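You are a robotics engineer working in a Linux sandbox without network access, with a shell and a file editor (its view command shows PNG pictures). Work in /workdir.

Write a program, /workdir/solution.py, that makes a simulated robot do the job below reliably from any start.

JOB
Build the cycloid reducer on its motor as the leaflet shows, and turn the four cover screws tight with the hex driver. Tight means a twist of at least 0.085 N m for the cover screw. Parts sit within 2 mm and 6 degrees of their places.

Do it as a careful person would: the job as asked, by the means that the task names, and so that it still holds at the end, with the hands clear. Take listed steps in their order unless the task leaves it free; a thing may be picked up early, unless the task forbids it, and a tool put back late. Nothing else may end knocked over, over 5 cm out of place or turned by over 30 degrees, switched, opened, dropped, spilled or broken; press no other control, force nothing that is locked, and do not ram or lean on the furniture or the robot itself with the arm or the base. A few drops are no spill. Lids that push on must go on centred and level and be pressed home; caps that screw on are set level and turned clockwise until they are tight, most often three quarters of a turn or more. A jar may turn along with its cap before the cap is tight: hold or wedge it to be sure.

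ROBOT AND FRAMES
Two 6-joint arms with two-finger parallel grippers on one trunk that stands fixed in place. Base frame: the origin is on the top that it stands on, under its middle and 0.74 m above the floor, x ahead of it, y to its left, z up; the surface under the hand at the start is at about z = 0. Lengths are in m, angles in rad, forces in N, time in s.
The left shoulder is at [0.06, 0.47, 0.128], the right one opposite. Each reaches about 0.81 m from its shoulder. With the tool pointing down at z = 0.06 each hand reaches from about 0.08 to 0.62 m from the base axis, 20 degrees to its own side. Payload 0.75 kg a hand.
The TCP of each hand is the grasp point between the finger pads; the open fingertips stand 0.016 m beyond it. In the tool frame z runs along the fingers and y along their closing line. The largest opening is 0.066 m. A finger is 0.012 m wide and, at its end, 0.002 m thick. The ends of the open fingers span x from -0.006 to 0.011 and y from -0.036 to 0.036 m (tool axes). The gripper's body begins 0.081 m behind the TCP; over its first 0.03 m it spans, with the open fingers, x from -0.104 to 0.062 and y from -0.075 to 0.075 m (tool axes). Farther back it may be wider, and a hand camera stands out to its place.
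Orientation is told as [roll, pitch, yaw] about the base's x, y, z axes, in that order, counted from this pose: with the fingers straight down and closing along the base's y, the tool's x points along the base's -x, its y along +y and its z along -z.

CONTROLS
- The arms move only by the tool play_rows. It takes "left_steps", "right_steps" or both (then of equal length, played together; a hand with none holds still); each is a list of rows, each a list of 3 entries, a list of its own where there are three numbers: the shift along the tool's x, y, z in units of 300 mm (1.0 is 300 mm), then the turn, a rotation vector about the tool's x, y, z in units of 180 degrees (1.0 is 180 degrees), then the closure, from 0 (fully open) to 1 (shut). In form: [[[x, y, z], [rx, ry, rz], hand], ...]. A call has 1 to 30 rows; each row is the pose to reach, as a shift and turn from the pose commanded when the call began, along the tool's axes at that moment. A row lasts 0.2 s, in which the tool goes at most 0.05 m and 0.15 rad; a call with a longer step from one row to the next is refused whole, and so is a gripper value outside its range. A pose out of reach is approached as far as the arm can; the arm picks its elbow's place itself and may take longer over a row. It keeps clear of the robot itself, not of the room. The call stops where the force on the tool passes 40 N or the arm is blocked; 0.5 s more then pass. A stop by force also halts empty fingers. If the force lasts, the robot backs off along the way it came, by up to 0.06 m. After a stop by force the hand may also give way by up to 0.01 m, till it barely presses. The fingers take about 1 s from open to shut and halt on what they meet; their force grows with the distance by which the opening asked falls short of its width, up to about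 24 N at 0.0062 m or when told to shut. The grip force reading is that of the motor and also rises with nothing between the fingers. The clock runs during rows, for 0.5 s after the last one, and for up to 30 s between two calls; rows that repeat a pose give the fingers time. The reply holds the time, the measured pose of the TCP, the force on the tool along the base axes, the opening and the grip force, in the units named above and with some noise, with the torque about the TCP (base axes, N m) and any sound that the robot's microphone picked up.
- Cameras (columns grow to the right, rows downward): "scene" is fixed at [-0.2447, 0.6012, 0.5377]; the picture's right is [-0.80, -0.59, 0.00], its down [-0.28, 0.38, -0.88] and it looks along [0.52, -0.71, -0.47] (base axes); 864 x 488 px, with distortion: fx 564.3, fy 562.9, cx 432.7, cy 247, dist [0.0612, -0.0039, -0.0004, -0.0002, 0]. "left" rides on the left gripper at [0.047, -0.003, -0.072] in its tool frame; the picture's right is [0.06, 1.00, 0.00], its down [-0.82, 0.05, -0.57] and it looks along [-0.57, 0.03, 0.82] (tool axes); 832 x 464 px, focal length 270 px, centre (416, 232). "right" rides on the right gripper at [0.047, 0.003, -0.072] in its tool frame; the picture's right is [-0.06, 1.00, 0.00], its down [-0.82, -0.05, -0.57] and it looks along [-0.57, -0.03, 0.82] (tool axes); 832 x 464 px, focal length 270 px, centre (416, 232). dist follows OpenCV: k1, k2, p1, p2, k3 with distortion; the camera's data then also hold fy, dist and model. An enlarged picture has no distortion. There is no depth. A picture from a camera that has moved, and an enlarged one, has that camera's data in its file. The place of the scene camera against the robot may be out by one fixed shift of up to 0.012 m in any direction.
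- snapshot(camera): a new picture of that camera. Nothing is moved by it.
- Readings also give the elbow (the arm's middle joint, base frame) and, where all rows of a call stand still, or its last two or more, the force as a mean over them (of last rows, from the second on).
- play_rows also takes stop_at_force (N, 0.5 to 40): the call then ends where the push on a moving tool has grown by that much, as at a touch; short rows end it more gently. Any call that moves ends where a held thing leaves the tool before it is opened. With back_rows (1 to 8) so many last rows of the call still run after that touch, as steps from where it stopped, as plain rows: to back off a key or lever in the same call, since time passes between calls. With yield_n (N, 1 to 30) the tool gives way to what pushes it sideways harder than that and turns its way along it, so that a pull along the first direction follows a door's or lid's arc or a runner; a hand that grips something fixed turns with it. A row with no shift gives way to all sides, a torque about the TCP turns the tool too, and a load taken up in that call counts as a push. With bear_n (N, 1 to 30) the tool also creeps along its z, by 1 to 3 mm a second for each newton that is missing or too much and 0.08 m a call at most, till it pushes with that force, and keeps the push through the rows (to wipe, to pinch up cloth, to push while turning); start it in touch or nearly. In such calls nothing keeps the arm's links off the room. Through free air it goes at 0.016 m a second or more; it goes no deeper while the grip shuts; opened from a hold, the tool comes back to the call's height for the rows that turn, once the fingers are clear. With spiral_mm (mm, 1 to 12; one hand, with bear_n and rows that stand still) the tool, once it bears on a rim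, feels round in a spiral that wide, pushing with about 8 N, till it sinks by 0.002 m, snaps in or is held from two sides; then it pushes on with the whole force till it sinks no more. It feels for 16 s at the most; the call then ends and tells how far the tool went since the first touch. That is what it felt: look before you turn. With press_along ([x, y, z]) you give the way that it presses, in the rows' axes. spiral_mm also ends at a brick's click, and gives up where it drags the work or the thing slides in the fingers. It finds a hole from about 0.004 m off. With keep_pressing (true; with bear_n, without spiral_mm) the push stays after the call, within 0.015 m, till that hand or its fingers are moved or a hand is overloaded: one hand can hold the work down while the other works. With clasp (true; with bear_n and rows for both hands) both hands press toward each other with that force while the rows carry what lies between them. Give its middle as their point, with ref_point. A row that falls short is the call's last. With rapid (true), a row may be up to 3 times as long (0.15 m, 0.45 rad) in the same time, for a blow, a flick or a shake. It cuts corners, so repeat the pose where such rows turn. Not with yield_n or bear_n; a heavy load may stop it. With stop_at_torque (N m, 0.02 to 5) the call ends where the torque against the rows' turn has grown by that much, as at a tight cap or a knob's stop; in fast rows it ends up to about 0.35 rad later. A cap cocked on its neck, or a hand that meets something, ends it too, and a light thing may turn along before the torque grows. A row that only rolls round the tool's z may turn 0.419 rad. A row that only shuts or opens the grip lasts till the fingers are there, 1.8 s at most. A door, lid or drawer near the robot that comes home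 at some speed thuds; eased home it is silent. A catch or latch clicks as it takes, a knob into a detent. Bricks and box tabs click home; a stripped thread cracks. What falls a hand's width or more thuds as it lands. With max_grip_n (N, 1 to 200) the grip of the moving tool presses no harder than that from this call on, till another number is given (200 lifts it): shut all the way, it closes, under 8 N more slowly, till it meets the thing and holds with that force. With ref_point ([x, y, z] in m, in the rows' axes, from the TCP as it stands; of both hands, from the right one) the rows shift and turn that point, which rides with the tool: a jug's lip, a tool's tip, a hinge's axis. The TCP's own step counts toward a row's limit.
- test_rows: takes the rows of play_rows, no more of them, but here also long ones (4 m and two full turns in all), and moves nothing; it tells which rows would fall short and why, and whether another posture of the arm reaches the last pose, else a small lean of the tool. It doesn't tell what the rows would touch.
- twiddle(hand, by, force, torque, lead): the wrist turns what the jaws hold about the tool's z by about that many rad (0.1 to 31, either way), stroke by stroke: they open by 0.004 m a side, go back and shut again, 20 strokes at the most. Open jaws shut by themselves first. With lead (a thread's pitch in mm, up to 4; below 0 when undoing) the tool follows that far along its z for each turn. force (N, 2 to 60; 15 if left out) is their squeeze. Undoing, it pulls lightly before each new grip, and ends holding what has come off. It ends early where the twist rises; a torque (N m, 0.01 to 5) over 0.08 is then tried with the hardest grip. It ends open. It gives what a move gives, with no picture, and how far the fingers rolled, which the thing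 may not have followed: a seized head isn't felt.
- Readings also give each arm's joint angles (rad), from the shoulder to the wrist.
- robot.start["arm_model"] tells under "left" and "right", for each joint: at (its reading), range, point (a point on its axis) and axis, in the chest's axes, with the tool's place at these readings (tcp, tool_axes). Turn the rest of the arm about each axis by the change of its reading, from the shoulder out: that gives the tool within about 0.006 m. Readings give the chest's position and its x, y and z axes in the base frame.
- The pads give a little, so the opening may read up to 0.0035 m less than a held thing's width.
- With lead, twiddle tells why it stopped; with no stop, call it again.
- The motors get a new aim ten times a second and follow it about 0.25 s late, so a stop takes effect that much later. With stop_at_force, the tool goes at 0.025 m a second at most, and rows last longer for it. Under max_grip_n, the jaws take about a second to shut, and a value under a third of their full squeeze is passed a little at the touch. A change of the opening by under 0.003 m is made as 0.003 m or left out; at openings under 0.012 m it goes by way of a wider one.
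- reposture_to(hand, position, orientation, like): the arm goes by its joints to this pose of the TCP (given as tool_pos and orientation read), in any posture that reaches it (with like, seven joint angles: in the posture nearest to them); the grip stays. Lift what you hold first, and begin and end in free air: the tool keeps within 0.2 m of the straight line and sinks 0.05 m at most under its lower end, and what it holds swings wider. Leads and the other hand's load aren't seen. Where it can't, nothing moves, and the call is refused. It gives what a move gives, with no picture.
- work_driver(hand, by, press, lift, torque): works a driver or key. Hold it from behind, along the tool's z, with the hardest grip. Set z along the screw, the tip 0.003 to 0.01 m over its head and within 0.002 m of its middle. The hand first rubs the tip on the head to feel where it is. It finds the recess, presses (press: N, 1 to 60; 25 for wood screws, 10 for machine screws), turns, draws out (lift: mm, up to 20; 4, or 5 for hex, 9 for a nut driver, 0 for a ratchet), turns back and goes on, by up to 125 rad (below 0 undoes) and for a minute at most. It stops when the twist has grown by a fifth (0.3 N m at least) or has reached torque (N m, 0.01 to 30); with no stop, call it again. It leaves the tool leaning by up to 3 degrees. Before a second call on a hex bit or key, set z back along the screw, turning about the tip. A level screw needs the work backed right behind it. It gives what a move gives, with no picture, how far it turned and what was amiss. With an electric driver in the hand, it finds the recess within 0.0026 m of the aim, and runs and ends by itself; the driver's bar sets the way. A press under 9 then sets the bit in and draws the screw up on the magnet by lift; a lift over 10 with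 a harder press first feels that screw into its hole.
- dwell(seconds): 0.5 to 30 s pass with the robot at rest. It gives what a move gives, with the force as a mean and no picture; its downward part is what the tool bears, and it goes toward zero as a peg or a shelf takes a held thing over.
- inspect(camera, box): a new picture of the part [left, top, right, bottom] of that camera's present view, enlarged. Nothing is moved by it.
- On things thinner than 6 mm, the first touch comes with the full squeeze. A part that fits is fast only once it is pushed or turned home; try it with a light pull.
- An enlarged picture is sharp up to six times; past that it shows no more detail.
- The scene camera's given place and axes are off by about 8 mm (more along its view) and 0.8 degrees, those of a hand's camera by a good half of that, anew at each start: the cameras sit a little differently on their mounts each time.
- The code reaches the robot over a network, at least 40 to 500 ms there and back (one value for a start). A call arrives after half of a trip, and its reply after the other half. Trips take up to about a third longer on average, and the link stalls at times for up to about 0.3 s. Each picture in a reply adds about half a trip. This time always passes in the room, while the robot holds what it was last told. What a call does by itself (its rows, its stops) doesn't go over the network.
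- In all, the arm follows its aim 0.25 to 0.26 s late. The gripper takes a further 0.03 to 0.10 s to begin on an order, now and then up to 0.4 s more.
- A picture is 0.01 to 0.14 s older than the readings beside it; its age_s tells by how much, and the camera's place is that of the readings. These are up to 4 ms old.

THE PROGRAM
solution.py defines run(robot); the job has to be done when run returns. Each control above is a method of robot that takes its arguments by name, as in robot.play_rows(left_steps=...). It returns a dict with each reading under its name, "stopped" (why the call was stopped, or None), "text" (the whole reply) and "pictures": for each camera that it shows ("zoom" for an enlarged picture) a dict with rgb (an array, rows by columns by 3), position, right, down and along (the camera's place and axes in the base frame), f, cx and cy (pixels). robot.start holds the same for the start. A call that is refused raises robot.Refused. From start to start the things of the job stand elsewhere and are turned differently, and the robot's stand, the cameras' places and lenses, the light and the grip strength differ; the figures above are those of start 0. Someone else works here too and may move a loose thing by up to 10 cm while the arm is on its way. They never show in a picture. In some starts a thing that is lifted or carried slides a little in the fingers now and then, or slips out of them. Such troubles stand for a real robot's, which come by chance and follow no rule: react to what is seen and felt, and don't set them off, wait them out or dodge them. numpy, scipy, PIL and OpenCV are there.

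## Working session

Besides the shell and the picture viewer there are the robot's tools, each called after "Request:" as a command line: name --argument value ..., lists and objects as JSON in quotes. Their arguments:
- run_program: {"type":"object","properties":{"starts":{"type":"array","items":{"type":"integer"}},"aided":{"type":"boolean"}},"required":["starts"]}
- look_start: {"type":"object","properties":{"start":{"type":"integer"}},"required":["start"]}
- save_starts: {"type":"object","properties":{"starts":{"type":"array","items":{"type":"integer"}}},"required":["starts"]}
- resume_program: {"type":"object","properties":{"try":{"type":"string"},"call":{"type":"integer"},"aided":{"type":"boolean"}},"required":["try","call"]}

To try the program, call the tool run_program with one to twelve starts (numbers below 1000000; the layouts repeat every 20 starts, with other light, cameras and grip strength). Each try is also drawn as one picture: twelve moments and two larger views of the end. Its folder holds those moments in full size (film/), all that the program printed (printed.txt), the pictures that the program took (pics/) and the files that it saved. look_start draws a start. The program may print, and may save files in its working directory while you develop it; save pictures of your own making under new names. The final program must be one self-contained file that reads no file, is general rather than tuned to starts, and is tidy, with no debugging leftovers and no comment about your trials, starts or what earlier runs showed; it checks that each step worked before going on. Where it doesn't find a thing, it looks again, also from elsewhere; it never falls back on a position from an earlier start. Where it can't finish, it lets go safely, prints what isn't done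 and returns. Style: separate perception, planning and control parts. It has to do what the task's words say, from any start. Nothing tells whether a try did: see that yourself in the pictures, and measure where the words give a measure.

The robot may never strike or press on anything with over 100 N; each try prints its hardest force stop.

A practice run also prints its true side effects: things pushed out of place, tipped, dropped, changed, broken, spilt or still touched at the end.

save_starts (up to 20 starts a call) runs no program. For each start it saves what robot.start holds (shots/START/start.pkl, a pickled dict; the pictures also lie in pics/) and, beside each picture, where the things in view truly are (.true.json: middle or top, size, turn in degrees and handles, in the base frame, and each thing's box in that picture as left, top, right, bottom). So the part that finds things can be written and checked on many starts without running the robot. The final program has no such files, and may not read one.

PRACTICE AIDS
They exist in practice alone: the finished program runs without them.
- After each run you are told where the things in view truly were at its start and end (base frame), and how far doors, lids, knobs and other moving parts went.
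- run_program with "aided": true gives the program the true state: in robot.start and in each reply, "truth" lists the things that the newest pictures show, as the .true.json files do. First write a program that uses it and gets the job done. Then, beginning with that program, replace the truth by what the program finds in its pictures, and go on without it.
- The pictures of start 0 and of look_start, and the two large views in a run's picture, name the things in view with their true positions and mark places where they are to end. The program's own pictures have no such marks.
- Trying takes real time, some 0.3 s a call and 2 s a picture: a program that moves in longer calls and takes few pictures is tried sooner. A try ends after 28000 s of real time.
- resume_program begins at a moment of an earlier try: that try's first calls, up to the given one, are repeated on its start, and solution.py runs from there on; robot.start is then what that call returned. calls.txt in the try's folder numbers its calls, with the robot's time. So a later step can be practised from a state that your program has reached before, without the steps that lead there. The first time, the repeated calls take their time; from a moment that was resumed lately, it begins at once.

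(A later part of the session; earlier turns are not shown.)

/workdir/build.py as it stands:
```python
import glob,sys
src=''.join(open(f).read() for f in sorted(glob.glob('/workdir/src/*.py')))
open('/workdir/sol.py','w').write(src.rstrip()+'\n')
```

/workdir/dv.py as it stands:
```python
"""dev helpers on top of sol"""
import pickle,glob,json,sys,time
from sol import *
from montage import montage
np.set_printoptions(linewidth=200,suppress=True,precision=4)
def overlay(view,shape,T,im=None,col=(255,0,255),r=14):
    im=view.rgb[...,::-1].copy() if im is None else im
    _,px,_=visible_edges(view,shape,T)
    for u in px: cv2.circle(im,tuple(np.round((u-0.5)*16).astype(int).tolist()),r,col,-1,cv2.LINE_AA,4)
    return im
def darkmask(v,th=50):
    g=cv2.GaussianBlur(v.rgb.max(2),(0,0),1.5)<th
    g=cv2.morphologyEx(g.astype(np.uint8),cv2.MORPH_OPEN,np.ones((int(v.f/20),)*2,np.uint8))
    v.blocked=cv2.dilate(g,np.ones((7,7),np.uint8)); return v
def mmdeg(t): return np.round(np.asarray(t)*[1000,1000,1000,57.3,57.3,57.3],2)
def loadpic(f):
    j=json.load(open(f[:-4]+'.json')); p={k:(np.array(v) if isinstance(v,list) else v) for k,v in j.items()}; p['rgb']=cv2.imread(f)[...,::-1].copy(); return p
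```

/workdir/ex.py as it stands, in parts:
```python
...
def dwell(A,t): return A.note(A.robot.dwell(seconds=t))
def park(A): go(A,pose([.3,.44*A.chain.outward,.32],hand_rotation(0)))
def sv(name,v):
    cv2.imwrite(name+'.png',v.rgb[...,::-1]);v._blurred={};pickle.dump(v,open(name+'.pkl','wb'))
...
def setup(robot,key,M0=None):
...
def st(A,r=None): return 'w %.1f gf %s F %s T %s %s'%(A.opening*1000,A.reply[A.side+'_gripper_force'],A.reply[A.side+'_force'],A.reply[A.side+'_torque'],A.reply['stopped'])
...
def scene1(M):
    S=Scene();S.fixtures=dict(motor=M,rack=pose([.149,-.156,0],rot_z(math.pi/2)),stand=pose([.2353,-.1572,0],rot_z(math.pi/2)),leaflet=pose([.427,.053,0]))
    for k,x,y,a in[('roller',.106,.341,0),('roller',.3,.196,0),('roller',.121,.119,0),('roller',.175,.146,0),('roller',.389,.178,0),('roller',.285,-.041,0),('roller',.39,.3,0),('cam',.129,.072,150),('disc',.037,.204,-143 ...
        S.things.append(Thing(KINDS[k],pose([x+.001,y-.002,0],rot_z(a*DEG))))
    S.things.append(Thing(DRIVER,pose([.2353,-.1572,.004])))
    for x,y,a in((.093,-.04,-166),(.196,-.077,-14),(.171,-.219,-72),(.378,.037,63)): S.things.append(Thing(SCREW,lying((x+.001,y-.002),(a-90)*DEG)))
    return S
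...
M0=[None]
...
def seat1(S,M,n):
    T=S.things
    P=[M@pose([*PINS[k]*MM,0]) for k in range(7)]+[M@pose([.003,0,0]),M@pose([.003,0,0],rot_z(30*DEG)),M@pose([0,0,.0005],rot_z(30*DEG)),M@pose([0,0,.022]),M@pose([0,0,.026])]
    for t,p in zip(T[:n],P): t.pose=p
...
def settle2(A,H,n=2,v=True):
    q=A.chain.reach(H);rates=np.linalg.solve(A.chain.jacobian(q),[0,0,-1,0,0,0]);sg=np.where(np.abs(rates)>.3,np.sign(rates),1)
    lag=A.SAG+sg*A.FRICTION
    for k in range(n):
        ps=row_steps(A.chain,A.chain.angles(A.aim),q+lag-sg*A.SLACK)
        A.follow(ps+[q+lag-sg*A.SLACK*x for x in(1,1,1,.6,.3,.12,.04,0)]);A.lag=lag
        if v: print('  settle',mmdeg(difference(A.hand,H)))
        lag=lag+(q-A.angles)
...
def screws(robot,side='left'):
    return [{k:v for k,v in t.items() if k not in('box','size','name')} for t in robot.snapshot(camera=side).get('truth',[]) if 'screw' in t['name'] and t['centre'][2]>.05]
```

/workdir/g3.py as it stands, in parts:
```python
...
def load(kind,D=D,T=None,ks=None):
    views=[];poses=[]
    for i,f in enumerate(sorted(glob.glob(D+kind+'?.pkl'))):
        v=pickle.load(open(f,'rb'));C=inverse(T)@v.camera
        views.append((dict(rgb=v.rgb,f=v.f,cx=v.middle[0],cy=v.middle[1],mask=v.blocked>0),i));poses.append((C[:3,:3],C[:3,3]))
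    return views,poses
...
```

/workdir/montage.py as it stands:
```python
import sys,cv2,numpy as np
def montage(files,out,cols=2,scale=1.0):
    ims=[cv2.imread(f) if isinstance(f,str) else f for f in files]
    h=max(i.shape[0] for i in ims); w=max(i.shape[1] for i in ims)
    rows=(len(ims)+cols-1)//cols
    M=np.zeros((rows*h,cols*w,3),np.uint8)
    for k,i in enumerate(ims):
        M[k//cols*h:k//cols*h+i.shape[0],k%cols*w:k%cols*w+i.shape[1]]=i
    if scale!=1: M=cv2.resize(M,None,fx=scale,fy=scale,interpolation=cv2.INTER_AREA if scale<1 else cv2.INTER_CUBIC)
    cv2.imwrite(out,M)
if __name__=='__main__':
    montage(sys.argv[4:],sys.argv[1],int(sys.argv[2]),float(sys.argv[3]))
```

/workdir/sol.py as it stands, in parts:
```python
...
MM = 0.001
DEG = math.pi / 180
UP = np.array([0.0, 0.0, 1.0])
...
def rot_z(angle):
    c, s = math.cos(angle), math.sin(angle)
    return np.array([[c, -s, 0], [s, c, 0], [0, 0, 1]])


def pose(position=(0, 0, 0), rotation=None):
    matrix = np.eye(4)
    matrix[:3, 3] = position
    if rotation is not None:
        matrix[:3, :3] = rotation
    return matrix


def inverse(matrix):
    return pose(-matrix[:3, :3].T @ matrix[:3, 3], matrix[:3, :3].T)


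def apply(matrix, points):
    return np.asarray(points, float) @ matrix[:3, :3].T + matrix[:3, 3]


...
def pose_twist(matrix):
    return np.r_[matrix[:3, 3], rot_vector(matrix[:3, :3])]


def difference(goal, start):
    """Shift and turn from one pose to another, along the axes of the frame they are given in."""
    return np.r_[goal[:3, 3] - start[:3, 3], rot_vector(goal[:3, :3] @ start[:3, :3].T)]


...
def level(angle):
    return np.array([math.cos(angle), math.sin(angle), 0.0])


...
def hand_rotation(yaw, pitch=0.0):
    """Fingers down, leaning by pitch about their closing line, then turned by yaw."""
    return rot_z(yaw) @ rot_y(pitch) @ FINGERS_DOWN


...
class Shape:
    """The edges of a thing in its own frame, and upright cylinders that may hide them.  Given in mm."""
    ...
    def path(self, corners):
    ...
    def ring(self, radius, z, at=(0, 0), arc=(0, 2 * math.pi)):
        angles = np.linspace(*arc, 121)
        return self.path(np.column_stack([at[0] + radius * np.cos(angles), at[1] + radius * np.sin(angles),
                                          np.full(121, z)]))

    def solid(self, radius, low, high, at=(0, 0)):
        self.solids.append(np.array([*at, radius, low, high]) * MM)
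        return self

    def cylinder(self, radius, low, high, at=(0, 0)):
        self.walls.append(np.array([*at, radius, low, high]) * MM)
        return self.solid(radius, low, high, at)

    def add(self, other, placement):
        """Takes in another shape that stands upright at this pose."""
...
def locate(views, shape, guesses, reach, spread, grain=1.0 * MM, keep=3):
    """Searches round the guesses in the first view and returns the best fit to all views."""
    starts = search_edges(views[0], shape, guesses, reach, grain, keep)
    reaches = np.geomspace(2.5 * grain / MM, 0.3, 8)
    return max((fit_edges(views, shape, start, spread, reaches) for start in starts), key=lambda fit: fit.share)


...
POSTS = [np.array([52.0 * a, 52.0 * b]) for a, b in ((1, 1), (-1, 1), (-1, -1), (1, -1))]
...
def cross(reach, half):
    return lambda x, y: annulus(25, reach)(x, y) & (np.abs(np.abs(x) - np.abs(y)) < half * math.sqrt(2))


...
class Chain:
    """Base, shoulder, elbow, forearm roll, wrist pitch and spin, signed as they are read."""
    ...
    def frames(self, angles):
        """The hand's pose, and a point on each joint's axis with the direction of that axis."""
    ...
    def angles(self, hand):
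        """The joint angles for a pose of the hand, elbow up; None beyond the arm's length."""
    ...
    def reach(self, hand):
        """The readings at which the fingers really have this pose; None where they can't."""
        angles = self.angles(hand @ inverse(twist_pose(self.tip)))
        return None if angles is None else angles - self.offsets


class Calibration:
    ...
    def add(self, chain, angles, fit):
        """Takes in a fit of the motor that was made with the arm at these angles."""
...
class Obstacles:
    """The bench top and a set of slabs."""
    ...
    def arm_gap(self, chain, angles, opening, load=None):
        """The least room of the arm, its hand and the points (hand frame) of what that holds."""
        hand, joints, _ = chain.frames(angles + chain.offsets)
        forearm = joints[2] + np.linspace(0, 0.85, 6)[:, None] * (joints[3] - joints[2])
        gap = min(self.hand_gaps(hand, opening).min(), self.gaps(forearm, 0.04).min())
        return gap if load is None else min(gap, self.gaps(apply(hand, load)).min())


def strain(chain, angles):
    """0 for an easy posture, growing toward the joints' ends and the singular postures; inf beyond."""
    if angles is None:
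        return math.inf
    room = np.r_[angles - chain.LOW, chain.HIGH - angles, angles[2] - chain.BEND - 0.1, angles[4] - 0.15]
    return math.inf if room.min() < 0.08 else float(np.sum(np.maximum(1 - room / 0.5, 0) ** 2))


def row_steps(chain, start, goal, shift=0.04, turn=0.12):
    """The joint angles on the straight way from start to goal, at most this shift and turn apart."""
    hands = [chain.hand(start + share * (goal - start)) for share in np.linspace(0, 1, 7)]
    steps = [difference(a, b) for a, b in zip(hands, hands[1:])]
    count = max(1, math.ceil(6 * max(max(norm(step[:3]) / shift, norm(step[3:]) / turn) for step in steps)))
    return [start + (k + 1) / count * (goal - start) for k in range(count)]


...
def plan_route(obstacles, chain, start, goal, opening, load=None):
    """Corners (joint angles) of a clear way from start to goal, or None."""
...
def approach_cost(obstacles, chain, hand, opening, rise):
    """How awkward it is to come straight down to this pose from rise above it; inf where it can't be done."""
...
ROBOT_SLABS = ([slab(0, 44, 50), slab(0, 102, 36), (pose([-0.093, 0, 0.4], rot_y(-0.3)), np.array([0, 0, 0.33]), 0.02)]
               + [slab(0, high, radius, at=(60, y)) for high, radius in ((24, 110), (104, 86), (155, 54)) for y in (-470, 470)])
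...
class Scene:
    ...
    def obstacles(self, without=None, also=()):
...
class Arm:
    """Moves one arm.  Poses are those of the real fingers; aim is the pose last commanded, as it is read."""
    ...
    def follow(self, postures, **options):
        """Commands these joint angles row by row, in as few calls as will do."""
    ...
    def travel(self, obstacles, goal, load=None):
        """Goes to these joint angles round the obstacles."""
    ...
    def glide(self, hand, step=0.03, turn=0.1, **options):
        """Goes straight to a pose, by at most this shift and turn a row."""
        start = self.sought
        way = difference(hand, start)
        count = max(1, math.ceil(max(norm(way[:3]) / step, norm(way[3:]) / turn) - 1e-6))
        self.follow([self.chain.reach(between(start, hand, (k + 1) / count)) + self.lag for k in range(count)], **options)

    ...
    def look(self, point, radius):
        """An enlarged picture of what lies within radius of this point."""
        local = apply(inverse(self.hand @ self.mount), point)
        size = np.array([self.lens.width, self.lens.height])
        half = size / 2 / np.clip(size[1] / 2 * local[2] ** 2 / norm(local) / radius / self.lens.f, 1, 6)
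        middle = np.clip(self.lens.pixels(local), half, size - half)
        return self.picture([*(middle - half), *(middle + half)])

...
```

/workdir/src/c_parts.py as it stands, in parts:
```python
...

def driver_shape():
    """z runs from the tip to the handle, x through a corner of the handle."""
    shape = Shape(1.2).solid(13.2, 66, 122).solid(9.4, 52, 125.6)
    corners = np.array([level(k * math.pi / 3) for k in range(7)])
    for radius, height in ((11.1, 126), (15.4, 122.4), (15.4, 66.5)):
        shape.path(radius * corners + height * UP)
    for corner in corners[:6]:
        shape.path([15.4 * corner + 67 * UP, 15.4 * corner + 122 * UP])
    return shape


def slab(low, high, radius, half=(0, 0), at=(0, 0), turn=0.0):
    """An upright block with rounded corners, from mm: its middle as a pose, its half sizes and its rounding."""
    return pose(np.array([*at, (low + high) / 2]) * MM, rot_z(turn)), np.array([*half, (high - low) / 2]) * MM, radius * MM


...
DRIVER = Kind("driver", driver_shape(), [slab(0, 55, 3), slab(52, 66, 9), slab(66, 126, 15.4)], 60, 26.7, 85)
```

View /workdir/v/m.png

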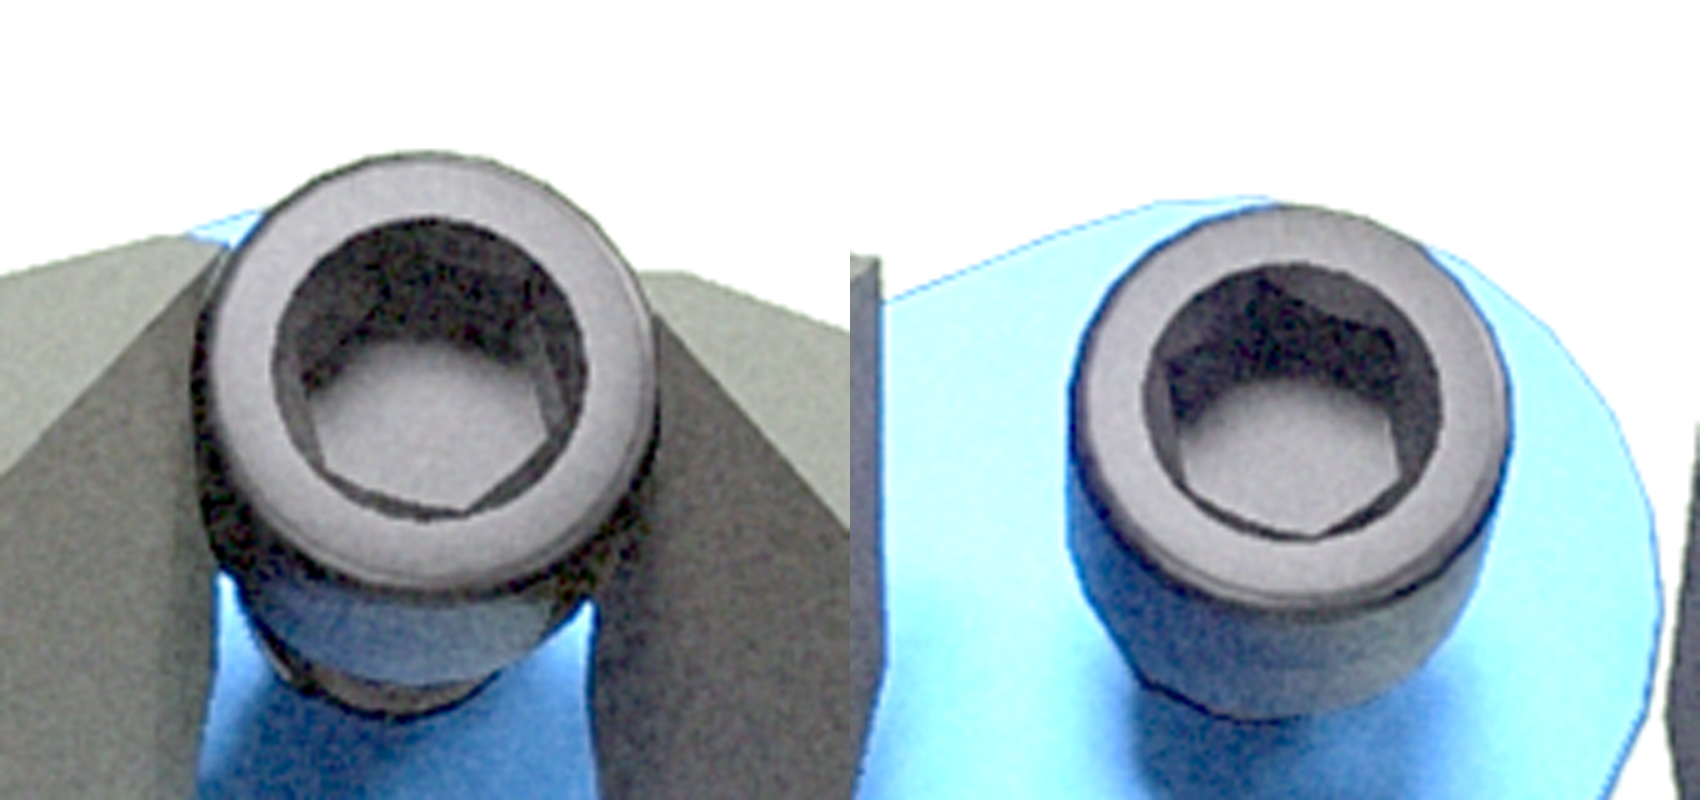

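```bash
cd /workdir && python3 - <<'E'
s=open('src/c_parts.py').read()
a=s.index('def driver_shape');b=s.index('def slab')
s=s[:a]+'''def driver_shape():
    """z runs from the tip to the handle, x through a corner of the handle and of the bit."""
    shape = Shape(1.0).solid(13.2, 66, 122).solid(8.4, 60, 125.6).solid(5.6, 52, 60).solid(2.45, 0.7, 52)
    corners = np.array([level(k * math.pi / 3) for k in range(7)])
    for radius, height in ((11.1, 126), (15.4, 122.4), (15.4, 66.5), (6.8, 52), (2.1, 0)):
        shape.path(radius * corners + height * UP)
    for corner in corners[:6]:
        shape.path([radius * corner + height * UP for radius, height in ((6.8, 52), (9.4, 61), (15.4, 66.5), (15.4, 122))])
        shape.path([2.89 * corner + height * UP for height in (0.8, 51)])
    return shape


'''+s[b:]
open('src/c_parts.py','w').write(s)
E
python3 build.py; cat > g7.py <<'E'
from dv import *
held,hand=pickle.load(open('v/heldd.pkl','rb'));T=hand@held;ims=[]
for n in('own','own_tip','all0','tip0'):
    v=pickle.load(open('runs/030_start1/%s.pkl'%n,'rb'));v.blocked[:]=0 if n!='all0' else v.blocked
    f=locate([v],DRIVER.shape,[T],.005,[.003,.003,.003,.03,.03,.02],.8*MM);print(n,'%.2f'%f.share,mmdeg(pose_twist(inverse(T)@f.pose)),mmdeg(np.sqrt(np.diag(np.linalg.inv(f.information+np.eye(6))))));ims.append(overlay(v,DRIVER.shape,f.pose,r=10))
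cv2.imwrite('v/m.png',cv2.vconcat([cv2.hconcat(ims[:2]),cv2.hconcat(ims[2:])]))
E
python3 g7.py
```

```text
own 0.63 [ 0.08  0.94  0.42  0.57 -1.12  0.17] [0.35 0.06 0.05 0.05 0.26 0.3 ]
own_tip 0.63 [-1.1   1.05  0.61  0.62 -0.46  0.12] [0.26 0.04 0.15 0.04 0.19 0.21]
all0 0.69 [ 1.25  1.6   1.3   0.46 -0.33  0.66] [0.28 0.25 0.07 0.16 0.17 0.21]
tip0 0.98 [0.84 1.78 0.92 0.04 0.17 0.32] [1.77 1.6  1.16 6.9  7.66 1.09]
```

View /workdir/v/m.png

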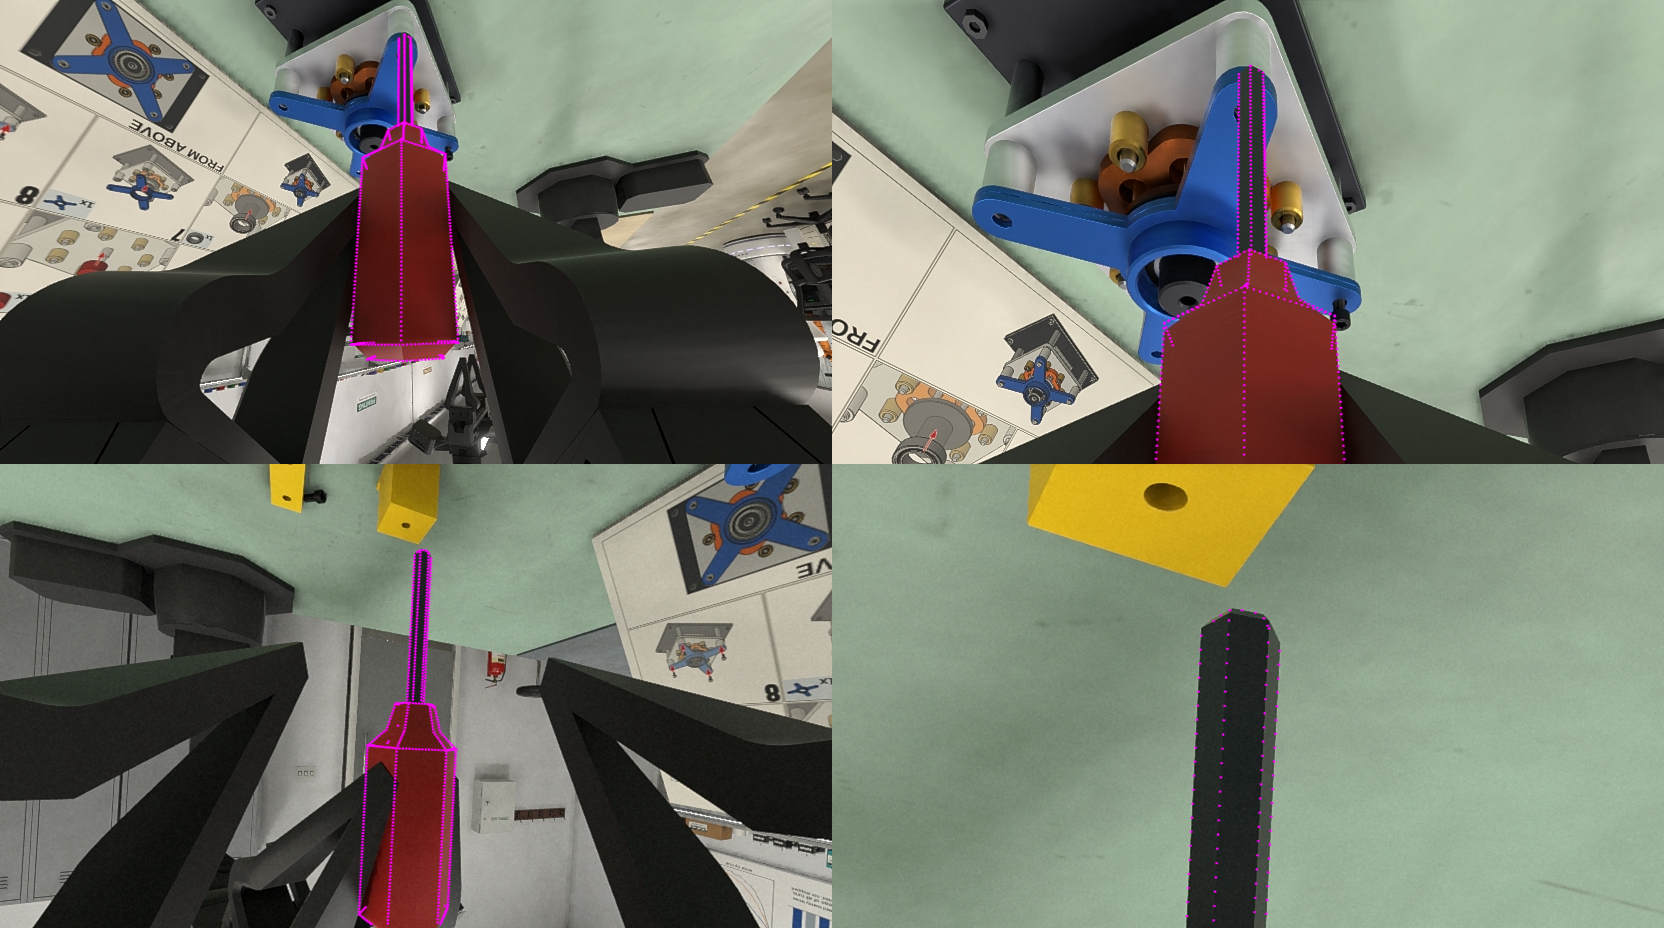

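```bash
cd /workdir && cat >> ex.py <<'E'
def head_shape(): return Shape(.4).cylinder(5,16,21.5).ring(5,21.5).ring(3.4,22).ring(5,16.1)
def see_driver(A,held,name=None):
    T=A.hand@held;v=A.look(apply(T,[0,0,.03]),.055);v.blocked[:]=0
    Hc=pose([0,0,.088]);sh=Shape().add(DRIVER.shape,inverse(Hc));f=locate([v],sh,[T@Hc],.003,[.0005,.0005,.0003,.03,.03,.02],.7*MM);h=inverse(A.hand)@f.pose@inverse(Hc)
    print('   driver %.2f'%f.share,mmdeg(pose_twist(inverse(held)@h)))
    return h
E
cat > solution.py <<'E'
import sys
sys.path.insert(0,'/workdir')
from ex import *
from dv import overlay
def run(robot):
    L,R,M=setup(robot,1,(.27,.07));S=scene1(M);M0[0]=M;T=S.things;seat1(S,M,12)
    park(L);A=R;A.closure=1;held,_=pickle.load(open('/workdir/v/heldd.pkl','rb'));t=T[12];O=S.obstacles(t)
    held=see_driver(A,held)
    P=M@pose([*POSTS[2]*MM,.023]);top=P[:3,3]+.022*UP
    H=lambda y,z:pose(top+z*UP,rot_z(y))@inverse(held)
    ys=[y for y in range(0,180,5) if approach_cost(O,A.chain,H(y*DEG,-.004),.027,.015)<1];print(ys)
    y0=ys[-3]*DEG;y1=y0-60*DEG*((ys[-3]-ys[1])//60)
    A.travel(O,A.chain.reach(H(y0,.025)),apply(held,DRIVER.points));held=see_driver(A,held)
    settle2(A,H(y0,.008),2);v=A.look(top,.012);v.blocked[:]=0
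    f=locate([v],head_shape(),[P],.003,[.002,.002,.0003,.02,.02,.001],.3*MM);print('head %.2f'%f.share,mmdeg(difference(f.pose,P)));cv2.imwrite('h.png',overlay(v,head_shape(),f.pose,overlay(v,DRIVER.shape,A.hand@held)))
    top=apply(f.pose,[0,0,.022]);err=lambda y:mmdeg(difference(A.hand@held,pose(top,rot_z(y))))
    for k in range(3):
        settle2(A,H(y0,.008),2,False);print('over',err(y0))
        A.glide(H(y0,-.007),.002);print('down',err(y0),st(A));sv('dn%d'%k,A.look(top,.012));print(screws(robot,'right'))
        n=round((y0-y1)/DEG/30)
        for j in range(n):
            y=y0-(j+1)*30*DEG;A.glide(H(y,-.007),turn=.07);print(' turn',err(y),st(A),screws(robot,'right'))
        sv('tn%d'%k,A.look(top,.012))
        A.glide(H(y,.016),.004);print('up',err(y));held=see_driver(A,held)
        A.follow([A.chain.reach(H(yy,.016))+A.lag for yy in np.linspace(y,y0,4*n+1)[1:]])
E
sed -i "s/return \[{k:v for k,v in t.items() if k not in('box','size','name')} for t/return [(t['foot_top_z'][1],t['yaw'],t['tilt']) for t/" ex.py
```

```text
(no output)
```

Request:
resume_program --try "030_start1" --call 461 --aided true

```text
start 1: the program ran to its end; ended at 590 s after 50 calls; force stops 0; side effects: cy driver is still touched; picture: runs/031_start1/film.png
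truly, at the start (base frame, m): ring roller middle [0.106, 0.341, 0.008], turned -65.0 degrees; ring roller middle [0.3, 0.196, 0.008], turned 143.0 degrees; ring roller middle [0.121, 0.119, 0.008], turned 72.0 degrees; ring roller middle [0.175, 0.146, 0.008], turned -127.0 degrees; ring roller middle [0.389, 0.178, 0.008], turned 81.0 degrees; ring roller middle [0.285, -0.041, 0.008], turned -165.0 degrees; ring roller middle [0.39, 0.3, 0.008], turned 36.0 degrees; eccentric cam middle [0.129, 0.072, 0.009], turned 150.0 degrees; cycloid disc middle [0.037, 0.204, 0.009], turned -173.0 degrees; output flange middle [0.221, 0.356, 0.025], turned 56.0 degrees; output bearing middle [0.353, -0.18, 0.006], turned 85.0 degrees; reducer cover middle [0.37, -0.313, 0.01], turned -113.0 degrees; cover screw middle [0.093, -0.04, 0.004], turned -166.0 degrees; cover screw middle [0.196, -0.077, 0.004], turned -14.0 degrees; cover screw middle [0.171, -0.219, 0.004], turned -72.0 degrees; cover screw middle [0.378, 0.037, 0.004], turned 63.0 degrees
truly, at the end (base frame, m): ring roller middle [0.27, 0.026, 0.068], turned -15.0 degrees; ring roller middle [0.289, 0.109, 0.068], turned -112.0 degrees; ring roller middle [0.227, 0.079, 0.068], turned -166.0 degrees; cycloid disc middle [0.27, 0.067, 0.069], turned -151.0 degrees; output flange middle [0.27, 0.07, 0.086], turned 28.0 degrees; output bearing middle [0.27, 0.07, 0.088], turned 112.0 degrees; reducer cover middle [0.269, 0.069, 0.096], turned -90.0 degrees; cover screw middle [0.093, -0.04, 0.004], turned -166.0 degrees; cover screw middle [0.196, -0.077, 0.004], turned -14.0 degrees; cover screw middle [0.171, -0.219, 0.004], turned -72.0 degrees; cover screw middle [0.218, 0.122, 0.094], turned -65.0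 degrees; stubby hex driver middle [0.209, 0.122, 0.202], turned 26.0 degrees; leaflet middle [0.519, 0.064, 0.133], turned -91.0 degrees
   driver 0.68 [ 0.04  0.85 -0.07  0.54 -0.97 -0.09]
[25, 30, 35, 40, 45, 50, 55, 60, 65, 70, 75, 80, 85, 90, 95, 100, 105, 110, 115, 120, 125]
   driver 0.82 [-0.92  0.11  0.56  0.04  0.46  0.09]
  settle [ 5.87 -0.63 -9.76 -1.11 -0.22 -0.32]
  settle [-4.72  1.27  2.55  0.32  0.23  0.16]
head 0.83 [-0.49 -0.5  -0.32 -1.34 -0.49  0.  ]
over [-5.49  0.66  8.96  0.22  0.45  0.45]
down [-5.14  1.64  0.55  0.71  0.31  0.42] w 25.8 gf 33.2 F [8.6, 17.0, 5.0] T [-0.37, -0.03, 0.11] None
[(0.105, -63.0, 0)]
 turn [-4.47  1.78  0.77  1.22  0.33  0.58] w 25.8 gf 32.9 F [6.1, 17.5, 4.0] T [-0.12, 0.11, 0.07] None [(0.105, -63.0, 0)]
 turn [-9.6  -1.16  8.94  1.61  0.88  1.01] w 25.8 gf 33.2 F [-2.1, -13.7, -5.6] T [0.21, 0.06, 0.06] None [(0.105, -63.0, 0)]
up [-7.95 -0.9  31.56  1.67  0.67  0.73]
   driver 0.81 [-0.87 -0.35  0.38 -0.27  0.53  0.11]
over [-5.5   1.85 11.    0.18  0.22  0.68]
down [-5.4   1.79  0.99  0.6   0.1   0.69] w 25.8 gf 33.3 F [7.1, 16.1, 4.8] T [-0.28, -0.06, 0.11] None
[(0.105, -64.0, 0)]
 turn [-5.42  3.06  1.28  1.11  0.46  0.84] w 25.8 gf 33.2 F [5.7, 17.2, 2.9] T [-0.15, 0.09, 0.07] None [(0.105, -64.0, 0)]
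 turn [-9.4   0.19  8.27  1.62  0.66  0.7 ] w 25.8 gf 33.0 F [-1.6, -14.4, -5.5] T [0.23, 0.07, 0.09] None [(0.105, -64.0, 0)]
up [-8.84 -1.04 32.28  1.49  0.59  0.45]
   driver 0.81 [-0.03 -0.26 -0.13 -0.2   0.01 -0.01]
over [-5.01  0.4   9.66 -0.01  0.52  0.27]
down [-5.61  2.04  1.16  0.72  0.27  0.23] w 25.8 gf 33.1 F [6.9, 17.2, 5.4] T [-0.38, -0.04, 0.12] None
[(0.105, -64.0, 0)]
 turn [-5.72  3.69  1.04  0.95  0.51  0.75] w 25.8 gf 33.2 F [4.7, 16.0, 2.7] T [-0.23, 0.1, 0.04] None [(0.105, -65.0, 0)]
 turn [-10.58   0.39   9.2    1.61   0.94   0.74] w 25.8 gf 33.5 F [-2.2, -14.7, -4.4] T [0.25, 0.07, 0.06] None [(0.105, -65.0, 0)]
up [-9.08 -0.62 32.12  1.69  0.83  0.29]
   driver 0.81 [ 0.   -0.16 -0.1  -0.11 -0.01 -0.01]
```

```bash
cd /workdir
cat > solution.py <<'E'
import sys
sys.path.insert(0,'/workdir')
from ex import *
def run(robot):
    L,R=Arm(robot,'left'),Arm(robot,'right');park(L);park(R);rng=np.random.default_rng(5);log=[]
    O=Obstacles(ROBOT_SLABS+[slab(0,170,0,(400,700),(300,0)),slab(0,300,0,(200,500),(620,0))])
    def rec(A,tag): log.append((A.side,tag,A.reply['time'],A.chain.angles(A.aim),A.angles.copy(),A.reply[A.side+'_force'],A.sure))
    for A in(L,R):
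        for i in range(45):
            while True:
                d=rng.uniform(.25,.68);az=-A.chain.outward*rng.uniform(.2,1.7);H=pose([*(A.chain.shoulder+d*level(az))[:2],rng.uniform(.21,.27)],hand_rotation(rng.uniform(-3.2,3.2),rng.uniform(-.9,.9)))
                q=A.chain.angles(H)
                if strain(A.chain,q)<.5 and O.arm_gap(A.chain,q,.066)>.03 and H[1,3]*A.chain.outward>-.15 and plan_route(O,A.chain,A.angles,q,.066) is not None: break
            A.travel(O,q);rec(A,'travel')
            s=rng.choice([-1,1],6);amp=np.array([25,50,40,50,50,50])*1e-3
            for sg in(s,-s):
                A.follow(row_steps(A.chain,A.chain.angles(A.aim),q-sg*amp)+[q-sg*amp]*2);rec(A,'back')
                A.follow([q-sg*amp*x for x in(.8,.6,.4,.25,.12,.04,0)]);rec(A,'in')
                if i%3==0: dwell(A,1);rec(A,'d1')
            if i%5==0:
                for k in range(1,13): A.follow([q+s*amp*k/12]);rec(A,'step')
        park(A)
    pickle.dump(log,open('lag.pkl','wb'))
E
```

```text
(no output)
```

Request:
run_program --starts '[1,21,16]'

```text
start 1: the program ran to its end; ended at 1292 s after 761 calls; force stops 0; side effects: none; picture: runs/032_start1/film.png
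truly, at the start (base frame, m): ring roller middle [0.106, 0.341, 0.008], turned -65.0 degrees; ring roller middle [0.3, 0.196, 0.008], turned 143.0 degrees; ring roller middle [0.121, 0.119, 0.008], turned 72.0 degrees; ring roller middle [0.175, 0.146, 0.008], turned -127.0 degrees; ring roller middle [0.389, 0.178, 0.008], turned 81.0 degrees; ring roller middle [0.285, -0.041, 0.008], turned -165.0 degrees; ring roller middle [0.39, 0.3, 0.008], turned 36.0 degrees; eccentric cam middle [0.129, 0.072, 0.009], turned 150.0 degrees; cycloid disc middle [0.037, 0.204, 0.009], turned -173.0 degrees; output flange middle [0.221, 0.356, 0.025], turned 56.0 degrees; output bearing middle [0.353, -0.18, 0.006], turned 85.0 degrees; reducer cover middle [0.37, -0.313, 0.01], turned -113.0 degrees; cover screw middle [0.093, -0.04, 0.004], turned -166.0 degrees; cover screw middle [0.196, -0.077, 0.004], turned -14.0 degrees; cover screw middle [0.171, -0.219, 0.004], turned -72.0 degrees; cover screw middle [0.378, 0.037, 0.004], turned 63.0 degrees
truly, at the end (base frame, m): ring roller middle [0.106, 0.341, 0.008], turned -65.0 degrees; ring roller middle [0.3, 0.196, 0.008], turned 143.0 degrees; ring roller middle [0.121, 0.119, 0.008], turned 72.0 degrees; ring roller middle [0.175, 0.146, 0.008], turned -127.0 degrees; ring roller middle [0.389, 0.178, 0.008], turned 81.0 degrees; ring roller middle [0.285, -0.041, 0.008], turned -165.0 degrees; ring roller middle [0.39, 0.3, 0.008], turned 36.0 degrees; eccentric cam middle [0.129, 0.072, 0.009], turned 150.0 degrees; cycloid disc middle [0.037, 0.204, 0.009], turned -173.0 degrees; output flange middle [0.221, 0.356, 0.025], turned 56.0 degrees; output bearing middle [0.353, -0.18, 0.006], turned 85.0 degrees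; reducer cover middle [0.37, -0.313, 0.01], turned -113.0 degrees; cover screw middle [0.093, -0.04, 0.004], turned -166.0 degrees; cover screw middle [0.196, -0.077, 0.004], turned -14.0 degrees; cover screw middle [0.171, -0.219, 0.004], turned -72.0 degrees; cover screw middle [0.378, 0.037, 0.004], turned 63.0 degrees

start 21: the program ran to its end; ended at 1477 s after 761 calls; force stops 0; side effects: none; picture: runs/032_start21/film.png
truly, at the start (base frame, m): ring roller middle [0.106, 0.341, 0.008], turned -65.0 degrees; ring roller middle [0.3, 0.196, 0.008], turned 143.0 degrees; ring roller middle [0.121, 0.119, 0.008], turned 72.0 degrees; ring roller middle [0.175, 0.146, 0.008], turned -127.0 degrees; ring roller middle [0.389, 0.178, 0.008], turned 81.0 degrees; ring roller middle [0.285, -0.041, 0.008], turned -165.0 degrees; ring roller middle [0.39, 0.3, 0.008], turned 36.0 degrees; eccentric cam middle [0.129, 0.072, 0.009], turned 150.0 degrees; cycloid disc middle [0.037, 0.204, 0.009], turned -173.0 degrees; output flange middle [0.221, 0.356, 0.025], turned 56.0 degrees; output bearing middle [0.353, -0.18, 0.006], turned 85.0 degrees; reducer cover middle [0.37, -0.313, 0.01], turned -113.0 degrees; cover screw middle [0.093, -0.04, 0.004], turned -166.0 degrees; cover screw middle [0.196, -0.077, 0.004], turned -14.0 degrees; cover screw middle [0.171, -0.219, 0.004], turned -72.0 degrees; cover screw middle [0.378, 0.037, 0.004], turned 63.0 degrees
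truly, at the end (base frame, m): ring roller middle [0.106, 0.341, 0.008], turned -65.0 degrees; ring roller middle [0.3, 0.196, 0.008], turned 143.0 degrees; ring roller middle [0.121, 0.119, 0.008], turned 72.0 degrees; ring roller middle [0.175, 0.146, 0.008], turned -127.0 degrees; ring roller middle [0.389, 0.178, 0.008], turned 81.0 degrees; ring roller middle [0.285, -0.041, 0.008], turned -165.0 degrees; ring roller middle [0.39, 0.3, 0.008], turned 36.0 degrees; eccentric cam middle [0.129, 0.072, 0.009], turned 150.0 degrees; cycloid disc middle [0.037, 0.204, 0.009], turned -173.0 degrees; output flange middle [0.221, 0.356, 0.025], turned 56.0 degrees; output bearing middle [0.353, -0.18, 0.006], turned 85.0 degrees; reducer cover middle [0.37, -0.313, 0.01], turned -113.0 degrees; cover screw middle [0.093, -0.04, 0.004], turned -166.0 degrees; cover screw middle [0.196, -0.077, 0.004], turned -14.0 degrees; cover screw middle [0.171, -0.219, 0.004], turned -72.0 degrees; cover screw middle [0.378, 0.037, 0.004], turned 63.0 degrees

start 16: the program ran to its end; ended at 1327 s after 761 calls; force stops 0; side effects: none; picture: runs/032_start16/film.png
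truly, at the start (base frame, m): ring roller middle [0.298, 0.286, 0.008], turned -166.0 degrees; ring roller middle [0.267, 0.397, 0.008], turned 29.0 degrees; ring roller middle [0.247, 0.438, 0.008], turned 48.0 degrees; ring roller middle [0.462, 0.224, 0.008], turned 119.0 degrees; ring roller middle [0.206, 0.466, 0.008], turned 140.0 degrees; ring roller middle [0.386, 0.189, 0.008], turned 130.0 degrees; ring roller middle [0.169, 0.081, 0.008], turned 41.0 degrees; eccentric cam middle [0.312, 0.225, 0.009], turned 43.0 degrees; cycloid disc middle [0.407, 0.297, 0.009], turned 110.0 degrees; output flange middle [0.425, -0.075, 0.025], turned -156.0 degrees; output bearing middle [0.151, -0.202, 0.006], turned 29.0 degrees; reducer cover middle [0.372, -0.286, 0.01], turned 97.0 degrees; cover screw middle [0.388, -0.177, 0.004], turned -137.0 degrees; cover screw middle [0.491, 0.175, 0.004], turned 63.0 degrees; cover screw middle [0.439, -0.15, 0.004], turned -11.0 degrees; stubby hex driver middle [0.335, -0.155, 0.067], turned -90.0 degrees
truly, at the end (base frame, m): ring roller middle [0.298, 0.286, 0.008], turned -166.0 degrees; ring roller middle [0.267, 0.397, 0.008], turned 29.0 degrees; ring roller middle [0.247, 0.438, 0.008], turned 48.0 degrees; ring roller middle [0.462, 0.224, 0.008], turned 119.0 degrees; ring roller middle [0.206, 0.466, 0.008], turned 140.0 degrees; ring roller middle [0.386, 0.189, 0.008], turned 130.0 degrees; ring roller middle [0.169, 0.081, 0.008], turned 41.0 degrees; eccentric cam middle [0.312, 0.225, 0.009], turned 43.0 degrees; cycloid disc middle [0.407, 0.297, 0.009], turned 110.0 degrees; output flange middle [0.425, -0.075, 0.025], turned -156.0 degrees; reducer cover middle [0.372, -0.286, 0.01], turned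 97.0 degrees; cover screw middle [0.388, -0.177, 0.004], turned -137.0 degrees; cover screw middle [0.491, 0.175, 0.004], turned 63.0 degrees; cover screw middle [0.246, 0.107, 0.004], turned -162.0 degrees; cover screw middle [0.439, -0.15, 0.004], turned -11.0 degrees; stubby hex driver middle [0.335, -0.155, 0.067], turned -90.0 degrees
```

```bash
cd /workdir && cat > l1.py <<'E'
from dv import *
np.set_printoptions(precision=1)
def grav(ch,q):
    """per joint: gravity torque features (mass at elbow mid, forearm point, wrist, hand z, hand x)"""
    H,P,Ax=ch.frames(q)
    def tq(p,first): 
        t=-np.cross(Ax,p-P)[:,2];t[first:]=0;return t
    return np.array([tq(P[2],2),tq(P[3],3),tq(H[:3,3],6),tq(H[:3,3]+.1*H[:3,0],6)-tq(H[:3,3],6)]).T
for n in(1,21,16):
    log=pickle.load(open('runs/032_start%d/lag.pkl'%n,'rb'))
    for side in('left','right'):
        ch=Chain(side);L=[x for x in log if x[0]==side];X=[];Y=[];S=[];D=[]
        for i,x in enumerate(L):
            if x[1]=='in' and x[6]:
                S.append(np.sign(x[3]-L[i-1][3]));X.append(grav(ch,x[4]));Y.append(x[3]-x[4])
                if L[i+1][1]=='d1': D.append((L[i+1][4]-x[4])*S[-1])
        X,Y,S=map(np.array,(X,Y,S));print(n,side,len(Y),'creep',np.mean(D,0)*1000,np.std(D,0)*1000)
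        for j in range(6):
            g=X[:,j];c0=np.linalg.lstsq(np.c_[g,S[:,j]],Y[:,j],rcond=1e-6)[0];G=g@c0[:4]
            A=np.c_[g,S[:,j],S[:,j]*np.abs(G)*1e-3*1e3,np.ones(len(g))];c=np.linalg.lstsq(A,Y[:,j],rcond=1e-6)[0]
            print('   j%d'%j,c[:5]*1000,'mu %.2f const %.1f'%(c[5],c[6]*1000),'G range',np.percentile(G,[0,100])*1000,'res %.2f'%(np.std(Y[:,j]-A@c)*1000),'plain %.2f'%(np.std(Y[:,j]-np.c_[g,S[:,j]]@c0)*1000))
E
python3 l1.py
```

```text
Traceback (most recent call last):
  File "/workdir/l1.py", line 16, in <module>
    if L[i+1][1]=='d1': D.append((L[i+1][4]-x[4])*S[-1])
       ~^^^^^
IndexError: list index out of range
```

```bash
cd /workdir && sed -i "s/if L\[i+1\]\[1\]=='d1'/if i+1<len(L) and L[i+1][1]=='d1'/" l1.py && python3 l1.py
```

```text
1 left 90 creep [ 0.1  0.7  1.2  0.5  0.7 -0. ] [0.4 1.1 1.4 0.9 1.3 1.2]
   j0 [ 0.  -0.   0.   0.   2.3] mu 0.00 const 1.6 G range [0. 0.] res 2.16 plain 2.16
   j1 [  82.2 -119.6   -6.4    5.8    0.6] mu 0.78 const 28.4 G range [-20.   -4.1] res 2.34 plain 3.55
   j2 [  0.  231.4  -3.7  -0.8   8. ] mu -0.12 const -78.0 G range [-11.   -9.3] res 3.95 plain 4.03
   j3 [  0.   -0.  -40.6   2.1   3.4] mu 0.34 const -0.4 G range [-5.5  4.5] res 2.41 plain 2.47
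   j4 [  0.    0.  -24.8  -3.7   4.6] mu 0.08 const 0.0 G range [-3.2  2.5] res 2.86 plain 2.86
   j5 [ 0.   0.   0.  41.5  1. ] mu 15.57 const 1.5 G range [-0.3  0.3] res 3.46 plain 3.61
1 right 90 creep [ 0.6  0.7  1.2  1.5  0.6 -0.3] [1.2 0.9 1.3 3.2 1.6 2.9]
   j0 [ 0.   0.  -0.   0.   2.4] mu 0.00 const -0.6 G range [0. 0.] res 1.97 plain 1.97
   j1 [-71.8  30.9 -10.4   3.5   4.4] mu 0.48 const -16.5 G range [-23.2  -3.3] res 1.73 plain 2.67
   j2 [   0.  -109.7   -7.7   -3.8    6. ] mu 0.09 const 28.0 G range [-8. -6.] res 2.70 plain 2.71
   j3 [  0.   -0.  -41.9   4.2   4. ] mu -0.04 const -0.2 G range [-5.5  5. ] res 3.16 plain 3.16
   j4 [  0.    0.  -22.6  13.6   3. ] mu 0.25 const -2.0 G range [-5.3  2.9] res 2.72 plain 2.77
   j5 [   0.     0.     0.  -213.4    1.2] mu 3.71 const -1.0 G range [-1.1  1. ] res 3.99 plain 4.13
21 left 90 creep [0.2 0.8 1.1 0.3 0.8 0.2] [0.9 1.2 0.8 1.2 1.1 1.2]
   j0 [ 0.  -0.   0.   0.   2.3] mu 0.00 const 1.3 G range [0. 0.] res 2.55 plain 2.55
   j1 [ 143.7 -175.3  -15.4   -2.3    3.3] mu 0.51 const 47.2 G range [-20.7  -5.5] res 2.87 plain 3.41
   j2 [  0.  501.2   4.2  12.9  -0.1] mu 0.77 const -160.4 G range [-10.9  -8.8] res 3.87 plain 4.23
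   j3 [  0.   -0.  -41.5   8.2   3.3] mu 0.12 const -0.3 G range [-5.6  4.9] res 2.26 plain 2.27
   j4 [  0.    0.  -16.5  -8.5   4.4] mu -0.19 const 0.2 G range [-1.6  2.4] res 3.75 plain 3.75
   j5 [ 0.   0.   0.  22.3  1.9] mu 91.20 const 1.2 G range [-0.  0.] res 3.56 plain 3.60
21 right 90 creep [ 0.2  0.9  1.4  0.4  0.8 -0. ] [0.4 0.9 1.4 1.9 1.8 1.5]
   j0 [ 0.   0.  -0.   0.   2.3] mu 0.00 const -0.3 G range [0. 0.] res 2.66 plain 2.66
   j1 [-94.3  54.9 -14.2   9.4   2.2] mu 0.68 const -22.3 G range [-24.4  -2.6] res 2.60 plain 4.02
   j2 [   0.  -252.     4.8  -23.4    7.2] mu 0.01 const 66.5 G range [-9.4 -4.8] res 3.51 plain 3.57
   j3 [  0.    0.  -44.5   7.2   4. ] mu 0.25 const -0.2 G range [-5.7  5.1] res 3.69 plain 3.72
   j4 [  0.   -0.  -27.1  23.5   2.8] mu 0.17 const -1.6 G range [-6.4  3.8] res 3.24 plain 3.27
   j5 [  0.   -0.    0.  151.    4.1] mu -2.00 const -0.7 G range [-0.7  0.7] res 4.81 plain 4.83
16 left 90 creep [0.3 0.4 0.9 0.3 0.7 0.2] [0.6 0.9 1.5 1.  1.4 1.1]
   j0 [ 0.   0.  -0.   0.   2.7] mu 0.00 const 1.4 G range [0. 0.] res 2.26 plain 2.26
   j1 [ 227.  -260.3  -11.7    5.3    2.7] mu 0.68 const 72.1 G range [-19.6  -4.5] res 2.44 plain 3.40
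   j2 [  0.  351.9  -4.8  -3.8   1.8] mu 0.37 const -113.6 G range [-11.4  -8.8] res 3.48 plain 3.69
   j3 [  0.    0.  -43.2   1.4   3.2] mu 0.19 const 0.5 G range [-5.8  4.7] res 2.51 plain 2.53
   j4 [  0.    0.  -18.    6.6   3.7] mu -0.11 const 0.6 G range [-2.8  1.6] res 2.97 plain 2.98
   j5 [  0.    0.    0.  -98.3   2.3] mu 6.10 const 0.8 G range [-0.4  0.4] res 3.59 plain 3.64
16 right 90 creep [ 0.3  0.7  1.4  0.1  0.4 -0.1] [0.5 0.7 1.  0.9 0.9 0.7]
   j0 [ 0.   0.  -0.   0.   2.7] mu 0.00 const -0.8 G range [0. 0.] res 1.80 plain 1.80
   j1 [-65.1  25.3 -12.3   3.3   2.8] mu 0.57 const -13.5 G range [-22.8  -2.6] res 1.70 plain 2.97
   j2 [   0.  -130.1   -7.7   -5.9    8.3] mu -0.09 const 33.3 G range [-8.8 -6.6] res 2.46 plain 2.48
   j3 [  0.    0.  -47.2   0.8   4.3] mu -0.17 const 0.5 G range [-6.3  5.8] res 2.85 plain 2.87
   j4 [  0.    0.  -15.7   7.    3.5] mu -0.31 const -1.3 G range [-3.5  1.8] res 2.83 plain 2.85
   j5 [   0.     0.    -0.  -133.6    2.2] mu 3.01 const -1.4 G range [-0.5  0.5] res 3.58 plain 3.60
```

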